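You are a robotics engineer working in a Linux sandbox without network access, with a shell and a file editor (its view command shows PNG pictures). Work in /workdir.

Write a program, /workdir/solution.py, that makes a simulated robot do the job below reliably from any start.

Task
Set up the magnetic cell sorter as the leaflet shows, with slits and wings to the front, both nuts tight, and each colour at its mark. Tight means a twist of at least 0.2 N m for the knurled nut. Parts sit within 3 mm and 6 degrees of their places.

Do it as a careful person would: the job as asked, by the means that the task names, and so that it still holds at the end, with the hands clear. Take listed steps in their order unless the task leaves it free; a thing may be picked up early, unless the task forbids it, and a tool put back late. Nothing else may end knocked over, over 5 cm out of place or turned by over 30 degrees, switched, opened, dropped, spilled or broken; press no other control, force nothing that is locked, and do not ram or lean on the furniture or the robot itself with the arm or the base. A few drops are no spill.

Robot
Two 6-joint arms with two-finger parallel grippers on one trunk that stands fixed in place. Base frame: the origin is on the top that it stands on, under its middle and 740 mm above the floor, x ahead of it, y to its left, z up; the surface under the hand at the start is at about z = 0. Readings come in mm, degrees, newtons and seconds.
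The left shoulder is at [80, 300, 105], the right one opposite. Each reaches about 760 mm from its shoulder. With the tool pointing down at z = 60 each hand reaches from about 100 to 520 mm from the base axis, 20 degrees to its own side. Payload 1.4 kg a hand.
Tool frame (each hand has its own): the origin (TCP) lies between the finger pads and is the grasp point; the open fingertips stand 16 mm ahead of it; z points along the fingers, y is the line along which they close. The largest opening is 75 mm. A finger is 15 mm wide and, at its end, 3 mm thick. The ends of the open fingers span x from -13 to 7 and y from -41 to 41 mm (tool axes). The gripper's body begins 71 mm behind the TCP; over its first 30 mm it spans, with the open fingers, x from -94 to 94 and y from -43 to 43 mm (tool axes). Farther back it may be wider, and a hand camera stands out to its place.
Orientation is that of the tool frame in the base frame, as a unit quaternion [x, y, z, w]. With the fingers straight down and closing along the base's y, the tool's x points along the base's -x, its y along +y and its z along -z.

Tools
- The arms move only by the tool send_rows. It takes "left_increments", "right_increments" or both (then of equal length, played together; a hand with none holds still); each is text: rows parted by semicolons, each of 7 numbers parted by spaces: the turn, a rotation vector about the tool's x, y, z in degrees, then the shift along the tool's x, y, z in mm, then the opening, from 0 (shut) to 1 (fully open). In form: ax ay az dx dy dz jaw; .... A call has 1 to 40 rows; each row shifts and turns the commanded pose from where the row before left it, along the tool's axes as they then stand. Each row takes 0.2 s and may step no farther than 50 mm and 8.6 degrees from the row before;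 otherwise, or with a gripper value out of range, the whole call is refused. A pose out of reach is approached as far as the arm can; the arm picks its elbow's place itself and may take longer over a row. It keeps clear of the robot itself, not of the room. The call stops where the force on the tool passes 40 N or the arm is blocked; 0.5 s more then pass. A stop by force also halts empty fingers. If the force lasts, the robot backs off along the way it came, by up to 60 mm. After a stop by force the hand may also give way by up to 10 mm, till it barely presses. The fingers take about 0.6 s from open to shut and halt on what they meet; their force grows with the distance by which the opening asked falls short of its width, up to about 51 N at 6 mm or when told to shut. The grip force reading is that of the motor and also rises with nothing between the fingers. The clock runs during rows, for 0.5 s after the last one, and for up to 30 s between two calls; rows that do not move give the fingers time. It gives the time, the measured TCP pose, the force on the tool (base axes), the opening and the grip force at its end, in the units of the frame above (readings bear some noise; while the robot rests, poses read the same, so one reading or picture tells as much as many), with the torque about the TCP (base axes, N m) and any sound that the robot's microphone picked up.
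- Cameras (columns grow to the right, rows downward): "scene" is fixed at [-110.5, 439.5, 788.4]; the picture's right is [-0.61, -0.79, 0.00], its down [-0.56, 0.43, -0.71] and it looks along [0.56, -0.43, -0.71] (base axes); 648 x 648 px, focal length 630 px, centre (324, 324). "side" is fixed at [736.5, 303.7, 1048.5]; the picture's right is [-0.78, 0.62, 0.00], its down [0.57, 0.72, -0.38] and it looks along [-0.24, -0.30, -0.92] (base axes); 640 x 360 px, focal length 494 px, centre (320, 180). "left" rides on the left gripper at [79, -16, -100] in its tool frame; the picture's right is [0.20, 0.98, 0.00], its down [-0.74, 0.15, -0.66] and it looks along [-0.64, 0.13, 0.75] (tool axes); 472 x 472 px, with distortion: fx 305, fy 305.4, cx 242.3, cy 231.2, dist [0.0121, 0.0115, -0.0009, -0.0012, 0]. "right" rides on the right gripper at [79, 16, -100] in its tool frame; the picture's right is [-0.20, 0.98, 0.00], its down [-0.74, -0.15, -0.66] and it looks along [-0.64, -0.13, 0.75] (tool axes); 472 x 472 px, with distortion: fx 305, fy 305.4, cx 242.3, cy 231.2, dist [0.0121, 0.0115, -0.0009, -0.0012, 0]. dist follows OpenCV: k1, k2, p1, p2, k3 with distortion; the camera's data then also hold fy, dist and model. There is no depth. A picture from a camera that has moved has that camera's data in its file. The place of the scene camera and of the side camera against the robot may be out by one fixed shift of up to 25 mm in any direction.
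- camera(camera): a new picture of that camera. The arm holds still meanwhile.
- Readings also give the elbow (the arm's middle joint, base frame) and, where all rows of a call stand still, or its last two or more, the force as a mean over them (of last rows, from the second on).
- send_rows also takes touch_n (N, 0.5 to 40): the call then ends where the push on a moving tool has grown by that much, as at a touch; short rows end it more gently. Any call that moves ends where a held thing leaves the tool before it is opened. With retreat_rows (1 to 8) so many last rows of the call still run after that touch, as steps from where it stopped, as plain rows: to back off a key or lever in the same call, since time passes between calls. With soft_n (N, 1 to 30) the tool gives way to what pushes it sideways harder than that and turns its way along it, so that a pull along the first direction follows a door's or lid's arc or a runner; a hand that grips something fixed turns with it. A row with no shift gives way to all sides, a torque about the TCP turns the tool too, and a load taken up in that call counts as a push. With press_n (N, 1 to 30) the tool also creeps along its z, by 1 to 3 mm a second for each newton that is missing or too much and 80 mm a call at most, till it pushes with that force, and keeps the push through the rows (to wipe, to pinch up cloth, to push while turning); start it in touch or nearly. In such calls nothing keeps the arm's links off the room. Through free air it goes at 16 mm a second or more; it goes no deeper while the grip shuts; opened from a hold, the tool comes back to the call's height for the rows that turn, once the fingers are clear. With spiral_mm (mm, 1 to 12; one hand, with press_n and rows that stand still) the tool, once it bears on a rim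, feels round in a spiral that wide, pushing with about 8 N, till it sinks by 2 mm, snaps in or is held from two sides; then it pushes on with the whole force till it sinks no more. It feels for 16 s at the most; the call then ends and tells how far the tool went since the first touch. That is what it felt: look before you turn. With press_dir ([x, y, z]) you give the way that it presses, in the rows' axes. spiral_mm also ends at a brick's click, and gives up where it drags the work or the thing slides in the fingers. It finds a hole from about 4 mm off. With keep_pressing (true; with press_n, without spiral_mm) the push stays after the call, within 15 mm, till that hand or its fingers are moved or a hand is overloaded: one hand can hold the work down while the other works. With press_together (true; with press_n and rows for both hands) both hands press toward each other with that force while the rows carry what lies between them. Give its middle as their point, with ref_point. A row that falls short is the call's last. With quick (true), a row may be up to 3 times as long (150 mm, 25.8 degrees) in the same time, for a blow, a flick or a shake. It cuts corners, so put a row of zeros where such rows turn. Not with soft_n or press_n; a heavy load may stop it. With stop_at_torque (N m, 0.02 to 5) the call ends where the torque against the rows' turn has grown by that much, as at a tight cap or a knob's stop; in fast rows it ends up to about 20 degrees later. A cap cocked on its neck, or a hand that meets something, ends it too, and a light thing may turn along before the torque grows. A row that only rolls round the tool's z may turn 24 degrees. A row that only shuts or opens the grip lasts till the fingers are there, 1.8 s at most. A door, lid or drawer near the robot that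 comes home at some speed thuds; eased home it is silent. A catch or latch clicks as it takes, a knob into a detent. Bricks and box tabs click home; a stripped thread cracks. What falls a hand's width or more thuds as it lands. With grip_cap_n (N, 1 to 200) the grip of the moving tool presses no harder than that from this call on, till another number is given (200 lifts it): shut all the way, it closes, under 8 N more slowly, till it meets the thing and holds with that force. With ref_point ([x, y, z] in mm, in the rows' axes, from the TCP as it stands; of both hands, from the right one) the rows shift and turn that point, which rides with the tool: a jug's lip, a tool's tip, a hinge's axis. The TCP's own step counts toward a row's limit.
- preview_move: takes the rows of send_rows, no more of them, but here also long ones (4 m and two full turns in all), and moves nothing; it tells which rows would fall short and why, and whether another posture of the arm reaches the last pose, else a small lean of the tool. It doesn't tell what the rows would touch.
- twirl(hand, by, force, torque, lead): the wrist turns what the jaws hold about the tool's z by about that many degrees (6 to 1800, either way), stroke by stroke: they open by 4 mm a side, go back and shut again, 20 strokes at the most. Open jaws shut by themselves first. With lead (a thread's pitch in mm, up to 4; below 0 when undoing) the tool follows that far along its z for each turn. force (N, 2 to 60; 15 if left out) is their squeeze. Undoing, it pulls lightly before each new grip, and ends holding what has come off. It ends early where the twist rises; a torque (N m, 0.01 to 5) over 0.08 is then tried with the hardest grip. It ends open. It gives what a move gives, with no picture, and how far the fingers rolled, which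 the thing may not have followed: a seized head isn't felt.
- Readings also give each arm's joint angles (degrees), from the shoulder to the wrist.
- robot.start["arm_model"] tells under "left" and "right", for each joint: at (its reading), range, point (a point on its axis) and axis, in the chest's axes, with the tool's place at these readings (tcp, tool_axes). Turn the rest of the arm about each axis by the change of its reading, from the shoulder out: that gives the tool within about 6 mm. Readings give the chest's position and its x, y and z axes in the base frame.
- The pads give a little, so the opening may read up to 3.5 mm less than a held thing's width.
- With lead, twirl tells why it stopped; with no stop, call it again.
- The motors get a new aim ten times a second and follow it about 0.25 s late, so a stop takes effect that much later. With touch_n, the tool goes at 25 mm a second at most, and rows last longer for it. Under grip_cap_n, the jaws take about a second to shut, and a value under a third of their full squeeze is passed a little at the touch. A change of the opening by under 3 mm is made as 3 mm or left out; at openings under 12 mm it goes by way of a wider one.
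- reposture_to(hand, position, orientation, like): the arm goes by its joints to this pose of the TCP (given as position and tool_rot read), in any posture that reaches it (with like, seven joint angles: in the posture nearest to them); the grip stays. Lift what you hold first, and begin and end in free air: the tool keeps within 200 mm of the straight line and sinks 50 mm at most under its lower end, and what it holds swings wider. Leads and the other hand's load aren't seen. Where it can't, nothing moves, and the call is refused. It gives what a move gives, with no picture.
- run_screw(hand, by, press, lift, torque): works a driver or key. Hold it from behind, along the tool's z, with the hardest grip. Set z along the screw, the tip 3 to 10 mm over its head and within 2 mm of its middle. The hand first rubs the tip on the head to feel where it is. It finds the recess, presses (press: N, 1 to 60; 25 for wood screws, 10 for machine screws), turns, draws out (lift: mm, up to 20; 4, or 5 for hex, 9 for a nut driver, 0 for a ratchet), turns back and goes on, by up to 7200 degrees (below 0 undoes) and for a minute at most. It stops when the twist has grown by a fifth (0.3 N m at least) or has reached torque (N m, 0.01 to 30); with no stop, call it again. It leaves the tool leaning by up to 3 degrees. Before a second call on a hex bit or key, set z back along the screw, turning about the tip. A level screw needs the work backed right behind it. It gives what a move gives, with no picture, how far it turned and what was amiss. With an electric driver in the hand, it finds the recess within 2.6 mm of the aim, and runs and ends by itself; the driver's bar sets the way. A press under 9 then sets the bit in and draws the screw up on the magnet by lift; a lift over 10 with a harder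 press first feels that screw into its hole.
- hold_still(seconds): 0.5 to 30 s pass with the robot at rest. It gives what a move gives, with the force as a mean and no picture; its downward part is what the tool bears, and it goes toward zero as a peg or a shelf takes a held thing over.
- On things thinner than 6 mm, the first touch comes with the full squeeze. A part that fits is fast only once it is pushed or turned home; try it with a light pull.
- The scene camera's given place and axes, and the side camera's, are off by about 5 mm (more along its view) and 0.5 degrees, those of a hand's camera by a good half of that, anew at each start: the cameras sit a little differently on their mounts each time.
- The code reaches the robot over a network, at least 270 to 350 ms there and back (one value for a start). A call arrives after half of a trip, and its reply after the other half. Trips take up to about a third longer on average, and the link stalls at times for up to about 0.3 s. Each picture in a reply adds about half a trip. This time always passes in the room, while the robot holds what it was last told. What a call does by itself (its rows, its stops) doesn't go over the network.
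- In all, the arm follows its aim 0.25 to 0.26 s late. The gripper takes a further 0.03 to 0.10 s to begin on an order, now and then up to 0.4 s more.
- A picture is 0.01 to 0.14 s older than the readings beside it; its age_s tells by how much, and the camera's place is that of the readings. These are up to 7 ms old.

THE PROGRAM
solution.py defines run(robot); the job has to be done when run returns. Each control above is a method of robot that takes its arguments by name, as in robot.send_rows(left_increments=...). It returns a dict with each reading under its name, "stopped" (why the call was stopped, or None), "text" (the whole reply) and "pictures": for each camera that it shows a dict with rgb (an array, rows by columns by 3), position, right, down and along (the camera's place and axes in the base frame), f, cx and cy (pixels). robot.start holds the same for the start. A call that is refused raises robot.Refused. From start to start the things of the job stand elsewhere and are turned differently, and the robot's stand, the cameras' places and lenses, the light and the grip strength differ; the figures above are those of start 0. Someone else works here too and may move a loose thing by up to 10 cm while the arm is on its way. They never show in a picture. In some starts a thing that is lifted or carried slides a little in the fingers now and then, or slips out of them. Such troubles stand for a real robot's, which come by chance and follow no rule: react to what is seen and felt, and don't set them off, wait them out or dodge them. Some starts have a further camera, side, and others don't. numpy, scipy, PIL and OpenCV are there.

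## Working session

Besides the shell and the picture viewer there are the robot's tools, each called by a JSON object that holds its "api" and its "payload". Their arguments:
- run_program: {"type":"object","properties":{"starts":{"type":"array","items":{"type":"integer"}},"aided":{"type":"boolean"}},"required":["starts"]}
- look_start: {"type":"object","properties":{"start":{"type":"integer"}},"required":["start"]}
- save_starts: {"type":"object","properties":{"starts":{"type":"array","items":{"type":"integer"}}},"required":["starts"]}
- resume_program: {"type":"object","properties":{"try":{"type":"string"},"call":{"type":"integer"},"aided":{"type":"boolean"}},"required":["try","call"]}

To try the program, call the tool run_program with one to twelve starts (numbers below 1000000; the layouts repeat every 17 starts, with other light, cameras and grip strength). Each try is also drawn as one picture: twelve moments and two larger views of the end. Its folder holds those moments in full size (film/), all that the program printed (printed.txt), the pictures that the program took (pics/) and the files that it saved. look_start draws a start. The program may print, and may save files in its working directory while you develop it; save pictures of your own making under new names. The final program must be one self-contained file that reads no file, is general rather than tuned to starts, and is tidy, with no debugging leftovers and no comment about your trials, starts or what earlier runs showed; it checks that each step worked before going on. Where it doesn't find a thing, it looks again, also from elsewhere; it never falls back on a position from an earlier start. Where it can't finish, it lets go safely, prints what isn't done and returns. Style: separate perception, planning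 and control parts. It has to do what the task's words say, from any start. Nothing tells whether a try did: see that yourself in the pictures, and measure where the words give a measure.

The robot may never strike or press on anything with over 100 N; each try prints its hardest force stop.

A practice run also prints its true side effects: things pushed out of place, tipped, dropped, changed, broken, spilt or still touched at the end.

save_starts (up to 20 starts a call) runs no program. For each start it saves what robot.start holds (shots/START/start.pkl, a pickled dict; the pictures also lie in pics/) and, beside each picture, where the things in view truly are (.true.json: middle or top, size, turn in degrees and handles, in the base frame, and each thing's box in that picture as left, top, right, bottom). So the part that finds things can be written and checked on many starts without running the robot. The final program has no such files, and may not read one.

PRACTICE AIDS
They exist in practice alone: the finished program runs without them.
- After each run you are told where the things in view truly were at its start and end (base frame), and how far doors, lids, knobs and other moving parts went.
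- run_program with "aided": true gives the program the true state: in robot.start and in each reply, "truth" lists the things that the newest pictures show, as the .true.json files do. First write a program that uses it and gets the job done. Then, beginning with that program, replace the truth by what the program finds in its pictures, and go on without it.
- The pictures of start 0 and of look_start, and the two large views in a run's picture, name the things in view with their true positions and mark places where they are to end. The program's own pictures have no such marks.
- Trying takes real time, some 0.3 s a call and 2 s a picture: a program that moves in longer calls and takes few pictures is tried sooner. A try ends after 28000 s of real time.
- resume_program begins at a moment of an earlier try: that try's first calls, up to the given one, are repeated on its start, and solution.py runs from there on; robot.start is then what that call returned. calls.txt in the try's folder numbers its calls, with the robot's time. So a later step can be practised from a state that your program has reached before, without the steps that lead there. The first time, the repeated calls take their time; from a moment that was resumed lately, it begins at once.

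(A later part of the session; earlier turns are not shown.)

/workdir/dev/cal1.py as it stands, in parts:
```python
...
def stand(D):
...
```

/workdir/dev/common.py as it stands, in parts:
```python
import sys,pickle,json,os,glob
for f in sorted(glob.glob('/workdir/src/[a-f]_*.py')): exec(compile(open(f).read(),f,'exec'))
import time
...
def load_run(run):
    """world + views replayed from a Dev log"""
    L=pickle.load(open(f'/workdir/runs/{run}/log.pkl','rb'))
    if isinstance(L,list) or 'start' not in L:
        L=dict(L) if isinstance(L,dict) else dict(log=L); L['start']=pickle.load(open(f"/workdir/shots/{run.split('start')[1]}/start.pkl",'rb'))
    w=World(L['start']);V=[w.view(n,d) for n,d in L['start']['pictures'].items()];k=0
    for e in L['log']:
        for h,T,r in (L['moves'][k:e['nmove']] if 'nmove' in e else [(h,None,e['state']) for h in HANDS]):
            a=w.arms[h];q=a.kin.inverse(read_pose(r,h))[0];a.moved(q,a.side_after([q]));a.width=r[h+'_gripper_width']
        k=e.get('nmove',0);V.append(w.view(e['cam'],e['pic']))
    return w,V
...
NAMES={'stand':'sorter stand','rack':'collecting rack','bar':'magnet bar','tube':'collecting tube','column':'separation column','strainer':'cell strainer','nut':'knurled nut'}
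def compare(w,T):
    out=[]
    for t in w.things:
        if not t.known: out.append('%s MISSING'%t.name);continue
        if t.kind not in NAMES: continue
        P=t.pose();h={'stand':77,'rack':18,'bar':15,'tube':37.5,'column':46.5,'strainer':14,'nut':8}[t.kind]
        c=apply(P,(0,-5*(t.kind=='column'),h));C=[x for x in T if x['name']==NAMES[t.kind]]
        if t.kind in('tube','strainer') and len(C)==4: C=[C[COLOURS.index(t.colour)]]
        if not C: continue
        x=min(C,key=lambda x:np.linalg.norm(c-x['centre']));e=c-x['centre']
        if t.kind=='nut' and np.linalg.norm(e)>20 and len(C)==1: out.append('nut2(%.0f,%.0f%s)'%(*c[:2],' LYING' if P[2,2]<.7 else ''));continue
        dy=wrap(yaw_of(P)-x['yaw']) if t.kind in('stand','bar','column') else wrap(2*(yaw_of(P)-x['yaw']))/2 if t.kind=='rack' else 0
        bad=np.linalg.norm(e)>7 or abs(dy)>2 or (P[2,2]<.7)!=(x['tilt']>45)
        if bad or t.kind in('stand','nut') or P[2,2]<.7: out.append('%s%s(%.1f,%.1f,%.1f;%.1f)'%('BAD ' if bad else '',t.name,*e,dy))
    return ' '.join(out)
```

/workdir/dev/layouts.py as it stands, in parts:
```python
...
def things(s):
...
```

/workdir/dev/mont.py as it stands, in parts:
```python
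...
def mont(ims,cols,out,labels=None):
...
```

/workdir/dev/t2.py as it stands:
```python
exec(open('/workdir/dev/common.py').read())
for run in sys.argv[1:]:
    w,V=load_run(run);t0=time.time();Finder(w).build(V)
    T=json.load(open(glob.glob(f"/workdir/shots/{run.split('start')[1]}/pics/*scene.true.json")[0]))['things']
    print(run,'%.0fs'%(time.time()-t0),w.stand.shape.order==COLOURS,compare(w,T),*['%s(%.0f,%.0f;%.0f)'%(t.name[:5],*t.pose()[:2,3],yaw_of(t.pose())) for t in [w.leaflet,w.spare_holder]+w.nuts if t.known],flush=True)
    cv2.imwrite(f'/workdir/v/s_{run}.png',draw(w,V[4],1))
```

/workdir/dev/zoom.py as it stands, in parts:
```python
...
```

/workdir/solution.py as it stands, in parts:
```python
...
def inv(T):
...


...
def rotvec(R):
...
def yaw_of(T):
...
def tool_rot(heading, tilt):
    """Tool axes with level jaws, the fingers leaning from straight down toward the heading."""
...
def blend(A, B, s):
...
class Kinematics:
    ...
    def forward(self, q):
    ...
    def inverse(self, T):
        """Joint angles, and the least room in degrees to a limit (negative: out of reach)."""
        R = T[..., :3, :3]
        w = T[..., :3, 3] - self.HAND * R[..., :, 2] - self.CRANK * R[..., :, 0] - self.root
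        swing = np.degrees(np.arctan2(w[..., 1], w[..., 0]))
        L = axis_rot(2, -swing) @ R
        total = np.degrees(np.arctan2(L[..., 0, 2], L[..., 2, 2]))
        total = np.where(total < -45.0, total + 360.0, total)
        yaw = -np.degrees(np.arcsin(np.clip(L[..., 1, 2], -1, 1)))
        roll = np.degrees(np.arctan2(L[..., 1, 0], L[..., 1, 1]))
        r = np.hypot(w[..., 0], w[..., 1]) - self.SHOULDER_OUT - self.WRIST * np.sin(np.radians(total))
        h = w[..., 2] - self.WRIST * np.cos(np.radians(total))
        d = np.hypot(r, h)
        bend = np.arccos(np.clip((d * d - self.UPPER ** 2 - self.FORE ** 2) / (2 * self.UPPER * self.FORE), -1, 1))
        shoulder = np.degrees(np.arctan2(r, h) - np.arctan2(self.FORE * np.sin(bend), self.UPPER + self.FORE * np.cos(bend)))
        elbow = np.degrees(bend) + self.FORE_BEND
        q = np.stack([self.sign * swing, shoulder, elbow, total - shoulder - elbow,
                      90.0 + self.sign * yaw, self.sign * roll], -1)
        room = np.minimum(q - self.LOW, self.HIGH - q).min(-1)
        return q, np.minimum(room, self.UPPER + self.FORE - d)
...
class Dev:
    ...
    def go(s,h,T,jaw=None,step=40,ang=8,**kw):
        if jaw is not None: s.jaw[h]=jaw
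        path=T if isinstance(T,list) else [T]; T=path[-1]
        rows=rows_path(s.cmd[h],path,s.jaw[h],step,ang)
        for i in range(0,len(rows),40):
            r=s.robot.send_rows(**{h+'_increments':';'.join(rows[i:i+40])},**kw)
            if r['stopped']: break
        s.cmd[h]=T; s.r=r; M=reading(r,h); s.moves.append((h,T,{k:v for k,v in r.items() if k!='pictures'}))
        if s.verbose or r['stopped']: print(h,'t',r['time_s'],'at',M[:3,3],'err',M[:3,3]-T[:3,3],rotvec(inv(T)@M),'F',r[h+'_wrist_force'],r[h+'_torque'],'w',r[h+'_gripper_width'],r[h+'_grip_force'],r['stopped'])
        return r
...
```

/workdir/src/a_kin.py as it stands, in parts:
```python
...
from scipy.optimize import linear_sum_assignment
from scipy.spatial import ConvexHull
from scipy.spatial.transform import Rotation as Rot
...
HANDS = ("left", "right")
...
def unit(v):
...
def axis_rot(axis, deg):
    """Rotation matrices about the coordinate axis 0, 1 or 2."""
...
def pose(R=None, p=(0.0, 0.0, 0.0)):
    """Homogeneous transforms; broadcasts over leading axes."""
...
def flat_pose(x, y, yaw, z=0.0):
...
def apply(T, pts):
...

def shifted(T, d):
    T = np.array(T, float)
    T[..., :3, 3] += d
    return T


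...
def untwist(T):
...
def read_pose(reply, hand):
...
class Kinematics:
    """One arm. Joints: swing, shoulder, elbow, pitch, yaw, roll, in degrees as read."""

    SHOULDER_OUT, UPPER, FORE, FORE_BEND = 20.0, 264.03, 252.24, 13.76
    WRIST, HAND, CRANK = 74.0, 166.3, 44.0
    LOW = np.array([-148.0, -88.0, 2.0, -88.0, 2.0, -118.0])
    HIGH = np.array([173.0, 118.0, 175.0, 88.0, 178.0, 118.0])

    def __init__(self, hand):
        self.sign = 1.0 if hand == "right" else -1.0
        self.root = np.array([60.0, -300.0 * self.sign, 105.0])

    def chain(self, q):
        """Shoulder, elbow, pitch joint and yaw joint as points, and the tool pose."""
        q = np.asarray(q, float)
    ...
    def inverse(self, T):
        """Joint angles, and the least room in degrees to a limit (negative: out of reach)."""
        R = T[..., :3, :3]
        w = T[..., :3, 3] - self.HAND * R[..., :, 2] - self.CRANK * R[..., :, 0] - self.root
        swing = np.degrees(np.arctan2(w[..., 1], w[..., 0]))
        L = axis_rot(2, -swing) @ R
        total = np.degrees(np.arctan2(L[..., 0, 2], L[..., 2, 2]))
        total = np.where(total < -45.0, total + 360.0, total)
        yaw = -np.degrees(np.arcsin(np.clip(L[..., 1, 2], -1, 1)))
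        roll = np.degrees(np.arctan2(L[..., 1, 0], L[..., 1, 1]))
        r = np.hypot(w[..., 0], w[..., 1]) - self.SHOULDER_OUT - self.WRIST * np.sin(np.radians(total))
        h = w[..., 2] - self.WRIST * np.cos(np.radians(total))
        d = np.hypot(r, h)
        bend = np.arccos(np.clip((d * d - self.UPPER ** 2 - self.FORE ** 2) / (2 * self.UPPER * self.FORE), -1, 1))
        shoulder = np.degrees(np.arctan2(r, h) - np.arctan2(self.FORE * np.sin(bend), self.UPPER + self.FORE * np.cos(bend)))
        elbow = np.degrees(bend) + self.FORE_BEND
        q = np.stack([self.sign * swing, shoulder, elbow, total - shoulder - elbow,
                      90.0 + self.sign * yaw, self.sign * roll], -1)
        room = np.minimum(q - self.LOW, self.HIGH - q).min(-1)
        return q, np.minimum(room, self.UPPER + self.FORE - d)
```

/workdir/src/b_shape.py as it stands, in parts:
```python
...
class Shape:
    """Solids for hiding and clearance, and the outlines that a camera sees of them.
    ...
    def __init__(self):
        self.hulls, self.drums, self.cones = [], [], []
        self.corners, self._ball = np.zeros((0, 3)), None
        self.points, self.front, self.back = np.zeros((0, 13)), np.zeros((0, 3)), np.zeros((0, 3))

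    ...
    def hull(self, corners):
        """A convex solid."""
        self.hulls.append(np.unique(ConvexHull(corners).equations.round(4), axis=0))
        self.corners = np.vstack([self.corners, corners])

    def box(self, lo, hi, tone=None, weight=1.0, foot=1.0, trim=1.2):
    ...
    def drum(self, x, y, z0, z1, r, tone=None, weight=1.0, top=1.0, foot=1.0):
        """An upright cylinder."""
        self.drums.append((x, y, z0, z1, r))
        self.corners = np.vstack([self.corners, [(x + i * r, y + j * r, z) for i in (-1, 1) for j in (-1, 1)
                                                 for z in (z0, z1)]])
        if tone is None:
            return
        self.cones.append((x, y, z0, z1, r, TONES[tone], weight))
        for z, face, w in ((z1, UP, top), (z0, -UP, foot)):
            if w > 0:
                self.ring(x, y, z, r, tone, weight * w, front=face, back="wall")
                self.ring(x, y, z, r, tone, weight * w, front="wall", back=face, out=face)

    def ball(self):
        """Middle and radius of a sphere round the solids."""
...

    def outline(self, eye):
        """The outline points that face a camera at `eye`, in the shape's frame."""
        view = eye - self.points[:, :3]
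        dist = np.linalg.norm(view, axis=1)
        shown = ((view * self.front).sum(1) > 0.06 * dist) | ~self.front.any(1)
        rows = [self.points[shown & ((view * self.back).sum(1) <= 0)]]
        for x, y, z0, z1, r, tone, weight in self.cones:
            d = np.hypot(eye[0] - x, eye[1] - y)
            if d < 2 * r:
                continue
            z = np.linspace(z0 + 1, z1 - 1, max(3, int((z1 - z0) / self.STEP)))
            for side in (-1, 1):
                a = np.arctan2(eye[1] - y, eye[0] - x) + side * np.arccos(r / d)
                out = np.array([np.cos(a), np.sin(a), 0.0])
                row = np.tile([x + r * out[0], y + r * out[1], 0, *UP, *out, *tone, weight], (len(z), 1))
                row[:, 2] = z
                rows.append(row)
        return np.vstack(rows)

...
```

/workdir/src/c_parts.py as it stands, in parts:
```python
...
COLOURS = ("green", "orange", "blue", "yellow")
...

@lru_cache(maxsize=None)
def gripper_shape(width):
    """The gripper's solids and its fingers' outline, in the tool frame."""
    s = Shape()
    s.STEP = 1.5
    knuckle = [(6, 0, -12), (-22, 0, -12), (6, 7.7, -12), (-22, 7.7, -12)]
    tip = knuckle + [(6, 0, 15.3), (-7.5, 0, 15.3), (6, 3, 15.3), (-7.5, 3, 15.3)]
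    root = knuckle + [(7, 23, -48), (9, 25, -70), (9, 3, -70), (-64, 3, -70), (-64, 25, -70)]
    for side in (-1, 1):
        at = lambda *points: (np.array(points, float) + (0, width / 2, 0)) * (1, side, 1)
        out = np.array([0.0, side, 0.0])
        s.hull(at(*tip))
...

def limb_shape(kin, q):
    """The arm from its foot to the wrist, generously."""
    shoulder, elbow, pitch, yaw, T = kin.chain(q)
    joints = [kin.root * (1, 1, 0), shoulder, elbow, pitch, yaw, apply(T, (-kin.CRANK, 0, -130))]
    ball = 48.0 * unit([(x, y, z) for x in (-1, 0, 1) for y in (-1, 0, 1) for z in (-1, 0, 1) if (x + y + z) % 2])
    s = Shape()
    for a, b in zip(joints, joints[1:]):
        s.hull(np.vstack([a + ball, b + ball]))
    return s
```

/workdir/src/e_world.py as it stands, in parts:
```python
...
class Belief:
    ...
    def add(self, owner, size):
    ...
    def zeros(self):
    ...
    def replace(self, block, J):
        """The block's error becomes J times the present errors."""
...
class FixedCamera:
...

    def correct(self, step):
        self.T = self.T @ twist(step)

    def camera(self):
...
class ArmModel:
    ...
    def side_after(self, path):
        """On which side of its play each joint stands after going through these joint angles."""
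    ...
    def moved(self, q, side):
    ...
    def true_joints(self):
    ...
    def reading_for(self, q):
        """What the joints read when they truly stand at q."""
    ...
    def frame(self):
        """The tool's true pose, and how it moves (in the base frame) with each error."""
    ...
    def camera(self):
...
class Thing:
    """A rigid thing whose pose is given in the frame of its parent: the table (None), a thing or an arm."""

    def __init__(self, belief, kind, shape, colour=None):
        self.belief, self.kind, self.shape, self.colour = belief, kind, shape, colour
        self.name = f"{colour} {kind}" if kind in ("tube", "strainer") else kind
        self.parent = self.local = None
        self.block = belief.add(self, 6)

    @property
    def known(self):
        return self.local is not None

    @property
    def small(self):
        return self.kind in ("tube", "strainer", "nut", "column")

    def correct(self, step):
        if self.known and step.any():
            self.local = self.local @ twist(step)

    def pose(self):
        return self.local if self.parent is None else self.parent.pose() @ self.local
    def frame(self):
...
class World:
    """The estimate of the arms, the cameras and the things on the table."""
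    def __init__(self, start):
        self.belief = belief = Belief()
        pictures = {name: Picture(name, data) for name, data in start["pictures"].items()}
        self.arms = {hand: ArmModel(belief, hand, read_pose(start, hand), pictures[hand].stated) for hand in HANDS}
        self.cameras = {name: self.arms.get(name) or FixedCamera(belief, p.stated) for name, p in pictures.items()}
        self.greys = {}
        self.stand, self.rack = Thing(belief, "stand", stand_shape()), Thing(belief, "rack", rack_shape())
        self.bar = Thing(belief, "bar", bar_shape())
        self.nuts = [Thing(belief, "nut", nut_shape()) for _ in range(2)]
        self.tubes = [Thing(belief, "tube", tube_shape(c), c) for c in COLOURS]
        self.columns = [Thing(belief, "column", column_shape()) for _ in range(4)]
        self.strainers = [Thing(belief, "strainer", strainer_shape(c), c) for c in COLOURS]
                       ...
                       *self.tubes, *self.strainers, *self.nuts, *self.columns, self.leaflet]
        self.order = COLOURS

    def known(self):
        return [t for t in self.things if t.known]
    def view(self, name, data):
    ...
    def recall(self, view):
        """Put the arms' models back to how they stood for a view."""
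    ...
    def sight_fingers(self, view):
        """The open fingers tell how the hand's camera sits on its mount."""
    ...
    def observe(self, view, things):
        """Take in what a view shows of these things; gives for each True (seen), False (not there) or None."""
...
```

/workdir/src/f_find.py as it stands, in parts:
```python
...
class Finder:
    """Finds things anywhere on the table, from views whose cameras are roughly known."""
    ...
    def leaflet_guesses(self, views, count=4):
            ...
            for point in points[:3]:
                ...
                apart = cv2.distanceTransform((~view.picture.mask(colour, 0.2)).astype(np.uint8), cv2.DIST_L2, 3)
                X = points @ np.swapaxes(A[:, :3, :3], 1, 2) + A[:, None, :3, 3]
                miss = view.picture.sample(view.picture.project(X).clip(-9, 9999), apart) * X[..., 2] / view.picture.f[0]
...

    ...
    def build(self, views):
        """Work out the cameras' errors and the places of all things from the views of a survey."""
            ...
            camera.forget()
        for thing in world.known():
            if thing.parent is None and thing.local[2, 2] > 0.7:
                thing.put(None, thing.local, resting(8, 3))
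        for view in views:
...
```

```bash
cd /workdir && python3 - <<'E'
p='dev/common.py';s=open(p).read()
s=s.replace('''    out=[]
    for t in w.things:
        if not t.known: out.append''','''    out=[];G=gauge(w,T)
    for t in w.things:
        if not t.known: out.append''').replace("P=t.pose();h={'stand'","P=G@t.pose();h={'stand'").replace("np.linalg.norm(e)>7 or","np.linalg.norm(e)>3 or").replace("if bad or t.kind in('stand','nut') or P[2,2]<.7","if bad or P[2,2]<.7")
s=s.replace("def compare(w,T):","""def gauge(w,T):
    a,b=[],[]
    for t in [w.stand,w.bar,w.rack]+w.strainers+w.tubes:
        C=[x for x in T if x['name']==NAMES[t.kind]]
        if t.known and C:
            c=apply(t.pose(),t.shape.ball()[0]*(0,0,1))[:2];x=min(C,key=lambda x:np.linalg.norm(c-x['centre'][:2]))
            if np.linalg.norm(c-x['centre'][:2])<20: a.append(c);b.append(x['centre'][:2])
    if len(a)<3: return np.eye(4)
    a,b=np.array(a),np.array(b);A,B=a-a.mean(0),b-b.mean(0);y=np.degrees(np.arctan2((A[:,0]*B[:,1]-A[:,1]*B[:,0]).sum(),(A*B).sum()))
    return flat_pose(*b.mean(0),y)@flat_pose(*-a.mean(0),0)
def compare(w,T):""")
open(p,'w').write(s)
p='dev/t2.py';s=open(p).read()
s=s.replace("[w.leaflet,w.spare_holder]+w.nuts","[w.leaflet]")
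s+="    pickle.dump(([t.pose() if t.known else None for t in w.things],{h:(a.foot,a.terms,a.mount) for h,a in w.arms.items()}),open(f'/workdir/dev/cache/m_{run}.pkl','wb'))\n"
open(p,'w').write(s)
E
export OMP_NUM_THREADS=1; (python3 dev/t2.py 007_start{0,1,2,3,4,5} > /tmp/o1 2>&1 & python3 dev/t2.py 007_start{6,7,8,9,10,13} > /tmp/o2 2>&1; wait); cat /tmp/o1 /tmp/o2 | cut -c1-420
```

```text
007_start0 14s True yellow strainer(-0.2,-0.7,-0.7;0.0) nut2(618,-104) leafl(787,-172;177)
007_start1 12s True yellow strainer(0.3,0.3,-0.6;0.0) nut2(618,-23) leafl(792,-167;177)
007_start2 13s True nut2(603,-134) leafl(856,-157;-178)
007_start3 15s True nut2(705,-118) leafl(715,-186;179)
007_start4 15s True nut2(633,-106) leafl(814,-170;-172)
007_start5 16s True nut2(606,-38) leafl(794,-182;180)
007_start6 13s True nut2(633,-92) leafl(733,-169;-178)
007_start7 13s True nut2(730,-63) leafl(756,-164;171)
007_start8 12s True nut2(693,-74) leafl(826,-170;175)
007_start9 12s True nut2(536,25) leafl(795,-115;-180)
007_start10 13s True nut2(628,-63) leafl(773,-189;179)
007_start13 16s True nut2(299,-55) leafl(471,131;-87)
```

```bash
cd /workdir && python3 - <<'E'
p='src/a_kin.py';s=open(p).read()
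s=s.replace("LOW = np.array([-148.0, -88.0, 2.0, -88.0, 2.0, -118.0])","LOW = np.array([-148.0, -88.0, 22.0, -88.0, 20.0, -118.0])").replace("HIGH = np.array([173.0, 118.0, 175.0, 88.0, 178.0, 118.0])","HIGH = np.array([173.0, 118.0, 172.0, 88.0, 160.0, 118.0])")
s=s.replace('''        room = np.minimum(q - self.LOW, self.HIGH - q).min(-1)
        return q, np.minimum(room, self.UPPER + self.FORE - d)
''','''        return q, self.room(q)

    def room(self, q):
        return np.minimum(q - self.LOW, self.HIGH - q).min(-1)

    RADII = np.array([50, 55, 42, 42, 42, 42, 50, 45, 40, 40, 40, 40, 42, 38, 42, 33, 33, 48, 48, 30, 22, 22.0])
    STATIC, LIMB, WRIST_ON = slice(0, 6), slice(2, 17), slice(13, None)

    def spheres(self, q):
        """Middles of the spheres (of RADII) that cover the arm from its foot to its fingers, and the tool pose."""
        shoulder, elbow, pitch, yaw, T = self.chain(q)
        level = axis_rot(2, self.sign * np.asarray(q)[..., 0])[..., :, 1]
        bend = elbow + 0.057 * (pitch - elbow) + 0.231 * np.cross(pitch - elbow, level)
        motor = yaw + 68.0 * np.cross(yaw - pitch, level) / self.WRIST
        hand = np.array([(-44, 0, -135), (-44, 0, -100), (-41, -32, -72), (-41, 32, -72), (-12, 0, -20),
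                         (35, 9 * self.sign, -121), (86, 17.5 * self.sign, -108)], float)
        points = ([shoulder * (1, 1, 0.35)] + [shoulder + s * (elbow - shoulder) for s in np.linspace(0, 1, 6)]
                  + [bend + s * (pitch - bend) for s in np.linspace(0, 1, 6)] + [yaw, motor])
        return np.concatenate([np.stack(points, -2), carry(T, hand)], -2), T
''')
s=s.replace('''def shifted(T, d):''','''def carry(T, pts):
    """A list of points under each of many transforms."""
    return pts @ np.swapaxes(T[..., :3, :3], -1, -2) + T[..., None, :3, 3]


def shifted(T, d):''')
open(p,'w').write(s)
p='src/f_find.py';s=open(p).read()
s=s.replace("X = points @ np.swapaxes(A[:, :3, :3], 1, 2) + A[:, None, :3, 3]","X = carry(A, points)")
open(p,'w').write(s)

p='src/b_shape.py';s=open(p).read()
s=s.replace('''        self.hulls, self.drums, self.cones = [], [], []
''','''        self.hulls, self.drums, self.cones, self.solids = [], [], [], []
''')
s=s.replace('''        self.hulls.append(np.unique(ConvexHull(corners).equations.round(4), axis=0))
        self.corners = np.vstack([self.corners, corners])
''','''        self.hulls.append(self._solid(corners))

    def _solid(self, corners):
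        planes = np.unique(ConvexHull(corners).equations.round(4), axis=0)
        self.solids.append((np.array(corners, float), planes))
        self.corners = np.vstack([self.corners, corners])
        return planes
''')
s=s.replace('''        self.corners = np.vstack([self.corners, [(x + i * r, y + j * r, z) for i in (-1, 1) for j in (-1, 1)
                                                 for z in (z0, z1)]])
''','''        self._solid([(x + 1.03 * r * np.cos(a), y + 1.03 * r * np.sin(a), z)
                     for a in np.radians(np.arange(0, 360, 30)) for z in (z0, z1)])
''')
s=s.replace('''    def outline(self, eye):''','''    def skin(self, spacing):
        """Points on the solids' surfaces, about this far apart."""
        found = []
        for corners, _ in self.solids:
            for a, b, c in corners[ConvexHull(corners).simplices]:
                n = int(2 * max(np.linalg.norm(b - a), np.linalg.norm(c - a), np.linalg.norm(c - b)) / spacing) + 1
                i, j = np.nonzero(np.add.outer(np.arange(n + 1), np.arange(n + 1)) <= n)
                found.append(a + np.outer(i, b - a) / n + np.outer(j, c - a) / n)
        points = np.vstack([self.corners] + found)
        return points[np.unique((points / spacing).round(), axis=0, return_index=True)[1]]

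    def outline(self, eye):''')
open(p,'w').write(s)
E
cat > src/g_room.py <<'E'


# ------------------------------------------------------- planning: free room

@lru_cache(maxsize=None)
def hand_points(hand, width):
    """Points on the fingers, the rail and the camera's cube, in the tool frame."""
    solids, fingers, rail = gripper_shape(width).solids, Shape(), Shape()
    for k in (0, 2):
        fingers.hull(solids[k][0])
    for k in (1, 3, 4):
        rail.hull(solids[k][0])
    side = 1.0 if hand == "right" else -1.0
    axes = unit([(-0.2 * side, 0.98, 0), (-0.74, -0.15 * side, -0.66), (-0.64, -0.13 * side, 0.75)])
    cube = np.mgrid[-1:2, -1:2, -1:2].reshape(3, -1).T @ (11.5 * axes) + (86, 17.5 * side, -108)
    rod = np.linspace((-10, 2 * side, -133), (76, 16 * side, -110), 7)[:, None] + [(0, -6, 5), (0, 6, 5)]
    return np.vstack([fingers.skin(8.0), rail.skin(15.0), cube, rod.reshape(-1, 3)])


class Room:
    """A map of how high things stand on the table, which tells how near a posture of an arm comes to them."""

    CELL, CORNER, CELLS = 2.0, np.array([-200.0, -800.0]), (620, 720)
    LEVELS = np.array([2.0, 4.0, 8.0, 14.0, 22.0, 34.0, 46.0, 58.0, 70.0])
    FAR = 22.0

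    def __init__(self, world, without=()):
        self.world = world
        self.height = np.full(self.CELLS, -100.0, np.float32)
        self.things = [t for t in world.known() if t not in without and not t.held]
        for thing in self.things:
            self.paint(thing.shape, thing.pose())
        self.paint(trunk_shape(), np.eye(4))
        self.fence()
        maps, grown = [self.height], 0.0
        for level in self.LEVELS:
            n = int(round((level - grown) / self.CELL))
            y, x = np.ogrid[-n:n + 1, -n:n + 1]
            maps.append(cv2.dilate(maps[-1], (x * x + y * y <= n * n + 0.6 * n).astype(np.uint8)))
            grown = level
        self.maps = np.stack(maps, -1)

    def cell(self, P):
        at = ((P[..., :2] - self.CORNER) / self.CELL + 0.5).astype(int)
        return at[..., 0].clip(0, self.CELLS[0] - 1), at[..., 1].clip(0, self.CELLS[1] - 1)

    def paint(self, shape, T):
        for corners, planes in shape.solids:
            P, normals = apply(T, corners), planes[:, :3] @ T[:3, :3].T
            (i0, j0), (i1, j1) = self.cell(P.min(0)), self.cell(P.max(0))
            xy = np.stack(np.mgrid[i0:i1 + 1, j0:j1 + 1], -1) * self.CELL + self.CORNER
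            rest = 0.5 - (xy @ normals[:, :2].T + planes[:, 3] - normals @ T[:3, 3])
            up = normals[:, 2] >= 0
            z = rest / np.where(up, normals[:, 2] + 1e-6, normals[:, 2] - 1e-6)
            top, bottom = z[..., up].min(-1), np.where(up, P[:, 2].min(), z).max(-1)
            part = self.height[i0:i1 + 1, j0:j1 + 1]
            np.maximum(part, np.where(top >= bottom, top, -100.0), out=part)

    def fence(self):
        """What lies well beyond the things and the arms' own ground is unknown, and so counts as wall."""
        inside = np.zeros(self.CELLS, np.uint8)
        cv2.fillConvexPoly(inside, cv2.convexHull(np.stack(self.cell(self.world.ground)[::-1], 1).astype(np.int32)), 1)
        self.height[inside == 0] = 2000.0

    def gaps(self, P, radii=0.0, levels=slice(0, 6)):
        """The least gap between each list of spheres and the things."""
        above = P[..., 2:] - self.maps[self.cell(P)][..., levels]
        return (np.minimum(above, np.append(0.0, self.LEVELS)[levels]).max(-1) - radii).min(-1)

    def clearance(self, hand, q, width, cargo=None, floor=0.0):
        """The least gap, FAR at most, between the arm in each posture and anything else.

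        `cargo` are points of a held thing in the tool frame; `floor` is added to gaps to the bare table.
        """
        arm, other = self.world.arms[hand], self.world.arms[HANDS[hand == "left"]]
        radii = arm.kin.RADII
        balls, T = arm.kin.spheres(q)
        balls, points = apply(arm.foot, balls), hand_points(hand, int(width))
        points = carry(arm.foot @ T, points if cargo is None else np.vstack([points, cargo]))
        limb = balls[..., arm.kin.LIMB, :]
        gap = np.minimum(self.gaps(points), self.gaps(limb, radii[arm.kin.LIMB], slice(5, None)))
        gap = np.minimum(gap, np.minimum(points[..., 2].min(-1) + floor, (limb[..., 2] - radii[arm.kin.LIMB]).min(-1)))
        theirs = apply(other.foot, other.kin.spheres(other.true_joints())[0])
        gap = np.minimum(gap, self.between(balls, radii, theirs, radii) - 10.0)
        own, front = balls[..., arm.kin.STATIC, :], arm.kin.WRIST_ON
        gap = np.minimum(gap, self.between(balls[..., front, :], radii[front], own, radii[arm.kin.STATIC]))
        if cargo is not None:
            some = points[..., -len(cargo)::len(cargo) // 25 + 1, :]
            gap = np.minimum(gap, self.between(some, np.zeros(1), theirs, radii) - 10.0)
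            gap = np.minimum(gap, self.between(some, np.zeros(1), own, radii[arm.kin.STATIC]))
        return np.minimum(gap, self.FAR)

    @staticmethod
    def between(A, a, B, b):
        apart = np.linalg.norm(A[..., :, None, :] - B[..., None, :, :], axis=-1)
        return (apart - a[:, None] - b).min((-1, -2))


class Router:
    """Finds a way for an arm through free room, as corners of a path in joint angles."""

    LEVER = np.array([7.0, 7.0, 6.0, 4.0, 3.5, 2.5])
    WANTED = 20.0

    def __init__(self, room, hand, width, cargo=None):
        self.room, self.hand, self.width, self.cargo = room, hand, width, cargo
        self.arm, self.rng = room.world.arms[hand], np.random.default_rng(0)

    def gap(self, q):
        return self.room.clearance(self.hand, q, self.width, self.cargo)

    def length(self, a, b):
        return np.linalg.norm((np.asarray(b) - a) * self.LEVER, axis=-1)

    def free(self, a, b):
        """Whether a straight piece keeps the wanted gap, less near the two ends of the whole way."""
        for step in (45.0, 9.0):
            q = np.linspace(a, b, int(self.length(a, b) / step) + 2)
            least = np.min([gap - 3.0 + 0.12 * self.length(end, q) for end, gap in self.ends], 0)
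            if (self.gap(q) < np.minimum(least, self.WANTED)).any():
                return False
        return True

    def raised(self, q):
        """Postures with the hand higher or drawn back from where it is at q."""
        return [q + step for step in ((0, -8, 0, 0, 0, 0), (0, -16, 4, 0, 0, 0), (0, -16, 22, 0, 0, 0), (0, -30, 25, 0, 0, 0),
                                      (0, -10, 10, -15, 0, 0), (0, -28, 0, 0, 0, 0), (0, -50, 50, 10, 0, 0),
                                      (0, 5, -25, 10, 0, 0), (0, 0, -15, 0, 0, 0))]

    def find(self, start, goal):
        """The corners after the start, or None."""
        self.ends = [(q, self.gap(q)) for q in (start, goal)]
        if self.free(start, goal):
            return [goal]
        nodes = [start, goal] + self.raised(start) + self.raised(goal) + self.raised((start + goal) / 2)
        blocked = {(0, 1)}
        for _ in range(4):
            nodes = np.array(nodes)
            usable = (self.arm.kin.room(nodes) > 3) & (self.gap(nodes) > 3)
            cost = self.length(nodes[:, None], nodes[None]) + 60.0
            cost[2:][~usable[2:]] = cost[:, 2:][:, ~usable[2:]] = np.inf
            checked = set()
            for _ in range(150):
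                for i, j in blocked:
                    cost[i, j] = cost[j, i] = np.inf
                before = dijkstra(np.where(np.isfinite(cost), cost, 0), indices=1, return_predecessors=True)[1]
                if before[0] < 0:
                    break
                way = [0]
                while way[-1] != 1:
                    way.append(before[way[-1]])
                for edge in zip(way, way[1:]):
                    if edge not in checked and not self.free(*nodes[list(edge)]):
                        blocked.add(edge)
                        break
                    checked.add(edge)
                else:
                    return list(nodes[way[1:]])
            share = self.rng.uniform(-0.1, 1.1, (25, 1))
            more = start + share * (goal - start) + self.rng.normal((0, -15, 0, 0, 0, 0), (18, 18, 22, 22, 20, 30), (25, 6))
            nodes = list(nodes) + list(more)
        return None
E
python3 - <<'E'
p='/workdir/src/a_kin.py';s=open(p).read()
s=s.replace("from scipy.spatial import ConvexHull","from scipy.sparse.csgraph import dijkstra\nfrom scipy.spatial import ConvexHull")
open(p,'w').write(s)
p='/workdir/src/c_parts.py';s=open(p).read()
s=s.replace('''def limb_shape(''','''@lru_cache(maxsize=None)
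def trunk_shape():
    s = Shape()
    s.drum(0, 0, 0, 45, 60)
    s.box((-160, -45, 0), (40, 45, 700))
    for y in (-300, 300):
        s.box((22, y - 102, 0), (98, y + 102, 6))
    return s


def limb_shape(''')
open(p,'w').write(s)
p='/workdir/src/e_world.py';s=open(p).read()
s=s.replace('''    def correct(self, step):
        if self.known and step.any():''','''    @property
    def held(self):
        return isinstance(self.parent, ArmModel) or (self.parent is not None and self.parent.held)

    def correct(self, step):
        if self.known and step.any():''')
s=s.replace('''        self.order = COLOURS

''','''        self.ground = np.zeros((0, 3))
        for arm in self.arms.values():
            self.claim(arm.kin.spheres(arm.q)[0], 95.0)

    def claim(self, points, margin):
        """Count the room round these points as part of the work place."""
        ring = margin * axis_rot(2, np.arange(0, 360, 30))[:, :, 0]
        ground = np.vstack([self.ground, (np.asarray(points)[:, None] + ring).reshape(-1, 3)])
        self.ground = ground[ConvexHull(ground[:, :2]).vertices]

''')
open(p,'w').write(s)
E
python3 - <<'E'
import sys;sys.path.insert(0,'/workdir/dev')
from mont import mont
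import cv2
mont([cv2.imread(f'/workdir/runs/007_start{s}/pics/'+sorted(f for f in __import__('os').listdir(f'/workdir/runs/007_start{s}/pics') if 'scene.png' in f)[-1]) for s in (1,2,6,7,10,13)],3,'/workdir/v/a.png',[1,2,6,7,10,13])
E
```

```text
(no output)
```

View /workdir/v/a.png

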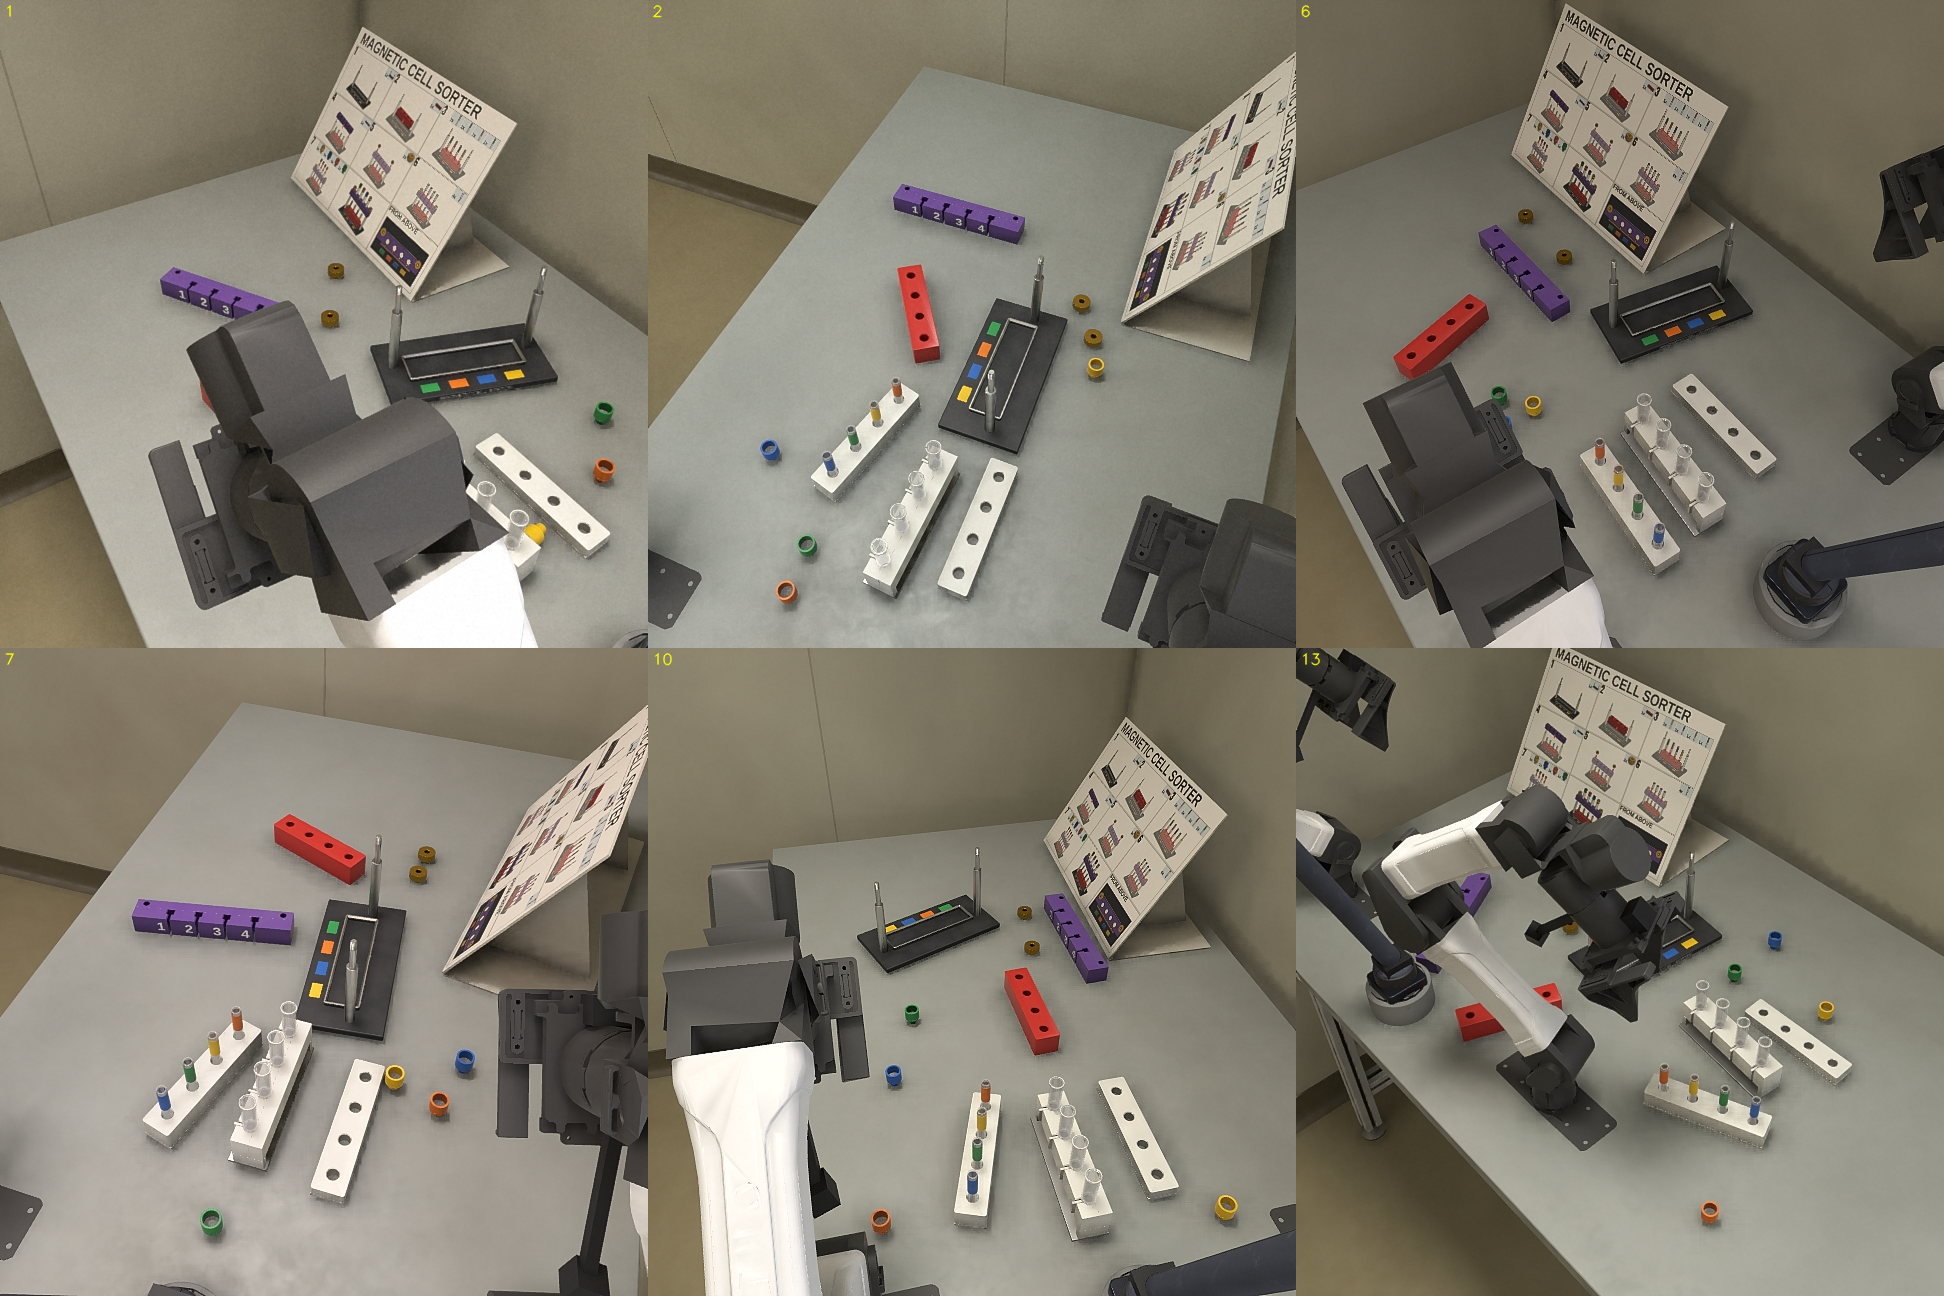

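```bash
cd /workdir && python3 - <<'E'
p='/workdir/src/g_room.py';s=open(p).read()
a=s.index("    def fence(self):");b=s.index("    def gaps(")
s=s[:a]+s[b:]
s=s.replace("        self.fence()\n","        self.fence = ConvexHull(world.ground[:, :2]).equations\n")
s=s.replace('''        theirs = apply(other.foot''','''        beyond = (balls[..., :2] @ self.fence[:, :2].T + self.fence[:, 2]).max(-1) + radii
        gap = np.minimum(gap, self.FAR - beyond.max(-1))
        theirs = apply(other.foot''')
open(p,'w').write(s)
p='/workdir/src/e_world.py';s=open(p).read()
s=s.replace('''            self.claim(arm.kin.spheres(arm.q)[0], 95.0)
''','''            self.claim(arm.kin.spheres(arm.q)[0], 58.0)
            self.claim([arm.kin.root], 115.0)
''')
open(p,'w').write(s)
p='/workdir/src/f_find.py';s=open(p).read()
s+='''        for thing in world.known():
            world.claim(apply(thing.pose(), thing.shape.corners), 5.0 if thing is world.leaflet else 90.0)
'''
open(p,'w').write(s)
E
cat > src/m_drive.py <<'E'


# ------------------------------------------------------------------ control

class Trouble(Exception):
    """A step did not go as planned."""


class Driver:
    """Moves the arms to true poses, against their friction, and keeps the world model in step."""

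    BAND = np.array([0.25, 0.65, 0.55, 0.52, 0.48, 0.4])
    JERK = np.array([0.12, 0.17, 0.24, 0.18, 0.18, 0.18])
    SUBSETS = (np.arange(1, 64)[:, None] >> np.arange(6) & 1).astype(bool)
    FAST, SLOW, CREEP = 42.0, 12.0, 4.0

    def __init__(self, robot, world):
        self.robot, self.world, self.reply = robot, world, robot.start
        self.aim = {hand: read_pose(robot.start, hand) for hand in HANDS}
        self.lost = {hand: False for hand in HANDS}
        self.opening = {hand: robot.start[hand + "_gripper_width"] for hand in HANDS}
        self.sag = {hand: np.zeros(6) for hand in HANDS}

    def joints(self, hand, T):
        """The true joint angles for a true pose of the tool."""
        arm = self.world.arms[hand]
        return arm.kin.inverse(inv(arm.foot) @ T)[0]

    def note(self, reply, hand=None, path=()):
        self.reply = reply
        for name, arm in self.world.arms.items():
            q = arm.kin.inverse(read_pose(reply, name))[0]
            arm.moved(q, arm.side_after((list(path[:-2]) if name == hand else []) + [q]))
            arm.width = reply[name + "_gripper_width"]

    def picture(self, camera):
        return self.world.view(camera, self.robot.camera(camera=camera)["pictures"][camera])

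    def send(self, hand, aims, path=(), **options):
        """Send commanded poses as rows; gives None, or why the call ended early."""
        rows, before = [], self.aim[hand]
        for aim in aims:
            step = untwist(inv(before) @ aim)
            parts = int(max(np.linalg.norm(step[:3]) / 49.0, np.linalg.norm(step[3:]) / 8.5)) + 1
            for k in range(parts):
                to = blend(before, aim, 1.0 / (parts - k))
                step, before = untwist(inv(before) @ to), to
                rows.append(" ".join("%.3f" % v for v in (*step[3:], *step[:3], min(self.opening[hand] / 75.0, 1.0))))
        for first in range(0, len(rows), 40):
            reply = self.robot.send_rows(**{hand + "_increments": ";".join(rows[first:first + 40])}, **options)
            why = reply["stopped"] or ("out of reach" if "out of reach" in reply["text"] else None)
            if why:
                self.note(reply)
                self.aim[hand], self.lost[hand] = read_pose(reply, hand), True
                return why
        self.note(reply, hand, path)
        self.aim[hand] = before
        return None

    def resync(self, hand):
        """Make the commanded pose known again, with the hand in free air."""
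        T = read_pose(self.reply, hand)
        self.note(self.robot.reposture_to(hand=hand, position=T[:3, 3].tolist(),
                                          orientation=Rot.from_matrix(T[:3, :3]).as_quat().tolist()))
        self.aim[hand], self.lost[hand] = T, False

    def follow(self, hand, corners, pace=FAST, **options):
        """Go through true joint angles, easing in and out; `pace` is the longest row in mm."""
        arm = self.world.arms[hand]
        corners = np.vstack([arm.true_joints(), corners])
        fine = np.vstack([np.linspace(a, b, 12, endpoint=False) for a, b in zip(corners, corners[1:])] + [corners[-1]])
        T = arm.kin.forward(fine)
        turns = np.degrees(np.linalg.norm(np.diff(T[:, :3, :3], axis=0), axis=(1, 2))) / np.sqrt(2)
        run = np.append(0, np.cumsum(np.maximum(np.linalg.norm(np.diff(T[:, :3, 3], axis=0), axis=1), 5.5 * turns) + 1e-6))
        count = int(run[-1] / pace + 2.4)
        speed = np.minimum(1.0, 0.3 + 0.35 * np.minimum(np.arange(count), np.arange(count)[::-1]))
        marks = run[-1] * np.cumsum(speed) / speed.sum()
        path = [arm.reading_for(q) for q in np.stack([np.interp(marks, run, column) for column in fine.T], 1)]
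        aims, side, before = [], np.zeros(6), arm.q
        for q in path:
            side, before = np.clip(side + (q - before) / 0.2, -1, 1), q
            aims.append(q + self.BAND * side + self.sag[hand])
        aims.insert(0, arm.q + 0.7 * (aims[0] - path[0] - self.sag[hand]) + self.sag[hand])
        why = self.send(hand, arm.kin.forward(np.array(aims)), path, **options)
        self.short = path[-1] - arm.q
        return why

    def line(self, hand, poses, pace=SLOW, **options):
        """Go along straight lines through true poses of the tool."""
        poses = [self.world.arms[hand].pose()] + list(poses)
        steps = [blend(A, B, s) for A, B in zip(poses, poses[1:])
                 for s in np.linspace(0, 1, 2 + int(np.abs(untwist(inv(A) @ B) * (1, 1, 1, 4, 4, 4)).max() / 10))[1:]]
        return self.follow(hand, self.joints(hand, np.array(steps)), pace, **options)

    def learn_sag(self, hand):
        """After a move through free air, what is left of the way shows a steady pull on the joints."""
        self.sag[hand] += 0.3 * np.clip(self.short, -1.5, 1.5)

    def miss(self, hand, T, point=(0.0, 0.0, 0.0)):
        """The shift of a point of the tool and the turn, in base axes, that remain to reach a pose."""
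        now = self.world.arms[hand].pose()
        return np.concatenate([apply(T, point) - apply(now, point), rotvec(T[:3, :3] @ now[:3, :3].T)])

    def settle(self, hand, T, point=(0.0, 0.0, 0.0), across=1.0, height=1.5, turn=1.2, tries=6):
        """Nudge as few joints as will do until a point of the tool is within these bounds of its place."""
        arm, scale = self.world.arms[hand], 1.0 / np.array([across, across, height, turn, turn, turn])
        urge = np.zeros(6)
        for attempt in range(tries + 1):
            miss = self.miss(hand, T, point) * scale
            if max(np.hypot(*miss[:2]), abs(miss[2]), np.linalg.norm(miss[3:])) < 1:
                return True
            if attempt == tries:
                return False
            at, along, now = arm.kin.axes(arm.true_joints())
            J = np.vstack([np.radians(np.cross(along, apply(now, point) - at)).T, along.T]) * scale[:, None]
            best = (np.inf, None)
            for chosen in self.SUBSETS:
                step = np.zeros(6)
                step[chosen] = np.linalg.solve(J[:, chosen].T @ J[:, chosen] + 0.05 * np.eye(chosen.sum()), J[:, chosen].T @ miss)
                cost = ((miss - J @ step) ** 2).sum() + ((J * self.JERK)[:, chosen] ** 2).sum()
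                best = min(best, (cost, step), key=lambda r: r[0])
            way, before = np.sign(best[1]), arm.q
            step = best[1] - arm.terms[3] * (way - arm.side) * np.abs(way)
            urge = np.where(urge * way > 0, urge, 0.0)
            if self.send(hand, [arm.kin.forward(before + step + way * self.BAND + urge + self.sag[hand])]):
                return False
            urge += np.where(np.abs(arm.q - before) < 0.07, 0.14 * way, -urge)
            self.sag[hand] += 0.1 * np.clip(before + step - arm.q, -1, 1) * (np.abs(arm.q - before) >= 0.07)

    def relax(self, hand):
        """Take the aim back to where the hand is, so that it presses on nothing."""
        arm = self.world.arms[hand]
        return self.send(hand, [arm.kin.forward(arm.q + self.sag[hand])])

    def jaws(self, hand, opening, force=None):
        """Open or shut the fingers; gives their opening afterwards."""
        self.opening[hand] = opening
        options = {} if force is None else {"grip_cap_n": force}
        self.send(hand, [self.aim[hand]], **options)
        return self.world.arms[hand].width
E
cat > dev/kit.py <<'E'
import pickle, os, time
np.set_printoptions(precision=2,suppress=True,linewidth=200)
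def survey(robot):
    w=World(robot.start);d=Driver(robot,w);V=[w.view(n,p) for n,p in robot.start['pictures'].items()]
    for h in HANDS:
        a=w.arms[h];q=a.true_joints();d.follow(h,[q+(0,-25,0,0,0,0),[q[0],-15,80,85,90,0]]);d.resync(h)
    V+=[d.picture(c) for c in w.cameras if c not in HANDS]
    for h in HANDS:
        a=w.arms[h];q0=a.q[0]
        P=[[0,-20,90,85,55,87],[20,20,50,85,51,87],[45,-5,77,83,51,87],[30,-15,80,85,90,0],[45,-5,77,83,129,-87],[80,-15,90,85,129,-87]]
        if q0<-30: P=[[-70,-5,77,83,51,87],[-40,-5,77,83,51,87]]+P
        for p in P:
            d.follow(h,[p]);d.learn_sag(h);V.append(d.picture(h))
        d.follow(h,[[q0,-15,80,85,90,0]])
    Finder(w).build(V)
    for h,a in w.arms.items():
        q=a.kin.inverse(read_pose(d.reply,h))[0];a.moved(q,a.side);a.width=75.
    return w,d
def save(d,name):
    r,rep=d.robot,d.reply;d.robot=None;d.reply={k:v for k,v in rep.items() if k!='pictures'}
    pickle.dump(d,open(name+'.pkl','wb'),) if 0 else open(name+'.pkl','wb').write(dumps(d));d.robot=r;print('saved',name,'t',rep['time_s'])
class P_(pickle.Pickler):
    def persistent_id(s,o): return o.__name__ if isinstance(o,type) and globals().get(o.__name__) is o else None
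class U_(pickle.Unpickler):
    def persistent_load(s,n): return globals()[n]
def dumps(o):
    import io;b=io.BytesIO();P_(b).dump(o);return b.getvalue()
def load(robot,f):
    d=U_(open('/workdir/runs/'+f+'.pkl','rb')).load();d.robot=robot;return d.world,d
def go(d,h,T,cargo=None):
    w=d.world;a=w.arms[h];q=d.joints(h,T) if np.ndim(T)==2 else np.array(T,float)
    way=Router(Room(w),h,max(a.width,d.opening[h]),cargo).find(a.true_joints(),q)
    if way is None or a.kin.room(q)<0: raise Trouble('no way %s %s'%(q,Room(w).clearance(h,q,a.width,cargo)))
    why=d.follow(h,way);d.learn_sag(h)
    if why: print('STOP',why)
def look(d,h,things=None):
    w=d.world;v=d.picture(h);w.recall(v);w.sight_fingers(v);r=w.observe(v,things or w.things);return v,{t.name:x for t,x in r.items() if x is not None}
def st(d,h,tag=''):
    r=d.reply;print(tag,'t%.0f'%r['time_s'],d.world.arms[h].pose()[:3,3],'F',r[h+'_wrist_force'],'M',r[h+'_torque'],'w',r[h+'_gripper_width'],r[h+'_grip_force'],*[l for l in r['text'].split('\n') if not l.startswith(('left_','right_','chest','time','left joints','right joints'))])
E
cat > dev/x1.py <<'E'
def run(robot):
    w,d=survey(robot);save(d,'s');print([t.name for t in w.things if not t.known],d.sag)
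    h='left';a=w.arms[h];rng=np.random.default_rng(1)
    S=w.stand.pose();print(S[:3,3],yaw_of(S))
    T0=pose(tool_rot(-30,25),(400,230,200));d.opening[h]=30;go(d,h,T0)
    tip=inv(T0)[:3,:3]@(0,0,-60)
    for i in range(10):
        T=shifted(T0,rng.uniform(-8,8,3));d.line(h,[T]);m0=d.miss(h,T,tip);t=d.reply['time_s']
        ok=d.settle(h,T,tip,0.5,1.5,1.2,10);m1=d.miss(h,T,tip);n=d.reply['time_s']-t
        T=shifted(T,(0,0,-6));d.line(h,[T],d.CREEP);print(m0[:3],ok,'%.0f'%n,m1,'down',d.miss(h,T,tip)[:3])
    print(d.sag)
    posts=[apply(S,(x,POST_Y,85)) for x in (-POST_X,POST_X)];p=max(posts,key=lambda p:p[1])
    az=np.degrees(np.arctan2(p[1]-300,p[0]-60));G=pose(tool_rot(az,42),p)
    pre=G@pose(p=(0,0,-50));d.opening[h]=45
    go(d,h,pre);print(look(d,h)[1]);d.line(h,[G]);d.settle(h,G);st(d,h,'at');d.jaws(h,0);st(d,h,'shut')
    for k in range(1,7):
        d.send(h,[shifted(d.aim[h],(0,0,4))]);st(d,h,'up')
    d.picture(h)
    d.send(h,[shifted(d.aim[h],(0,0,-24))])
    for k in range(8):
        d.send(h,[shifted(d.aim[h],(-4*(k+1)/2,5*(k+1)/2,0))]);st(d,h,'pull')
    d.relax(h);d.jaws(h,45);d.line(h,[a.pose()@pose(p=(0,0,-50))]);d.picture('scene')
E
cat src/[a-m]_*.py dev/kit.py dev/x1.py > solution.py; sed -i "s/src\/\[a-f\]_/src\/[a-y]_/" dev/common.py
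```

```text
(no output)
```

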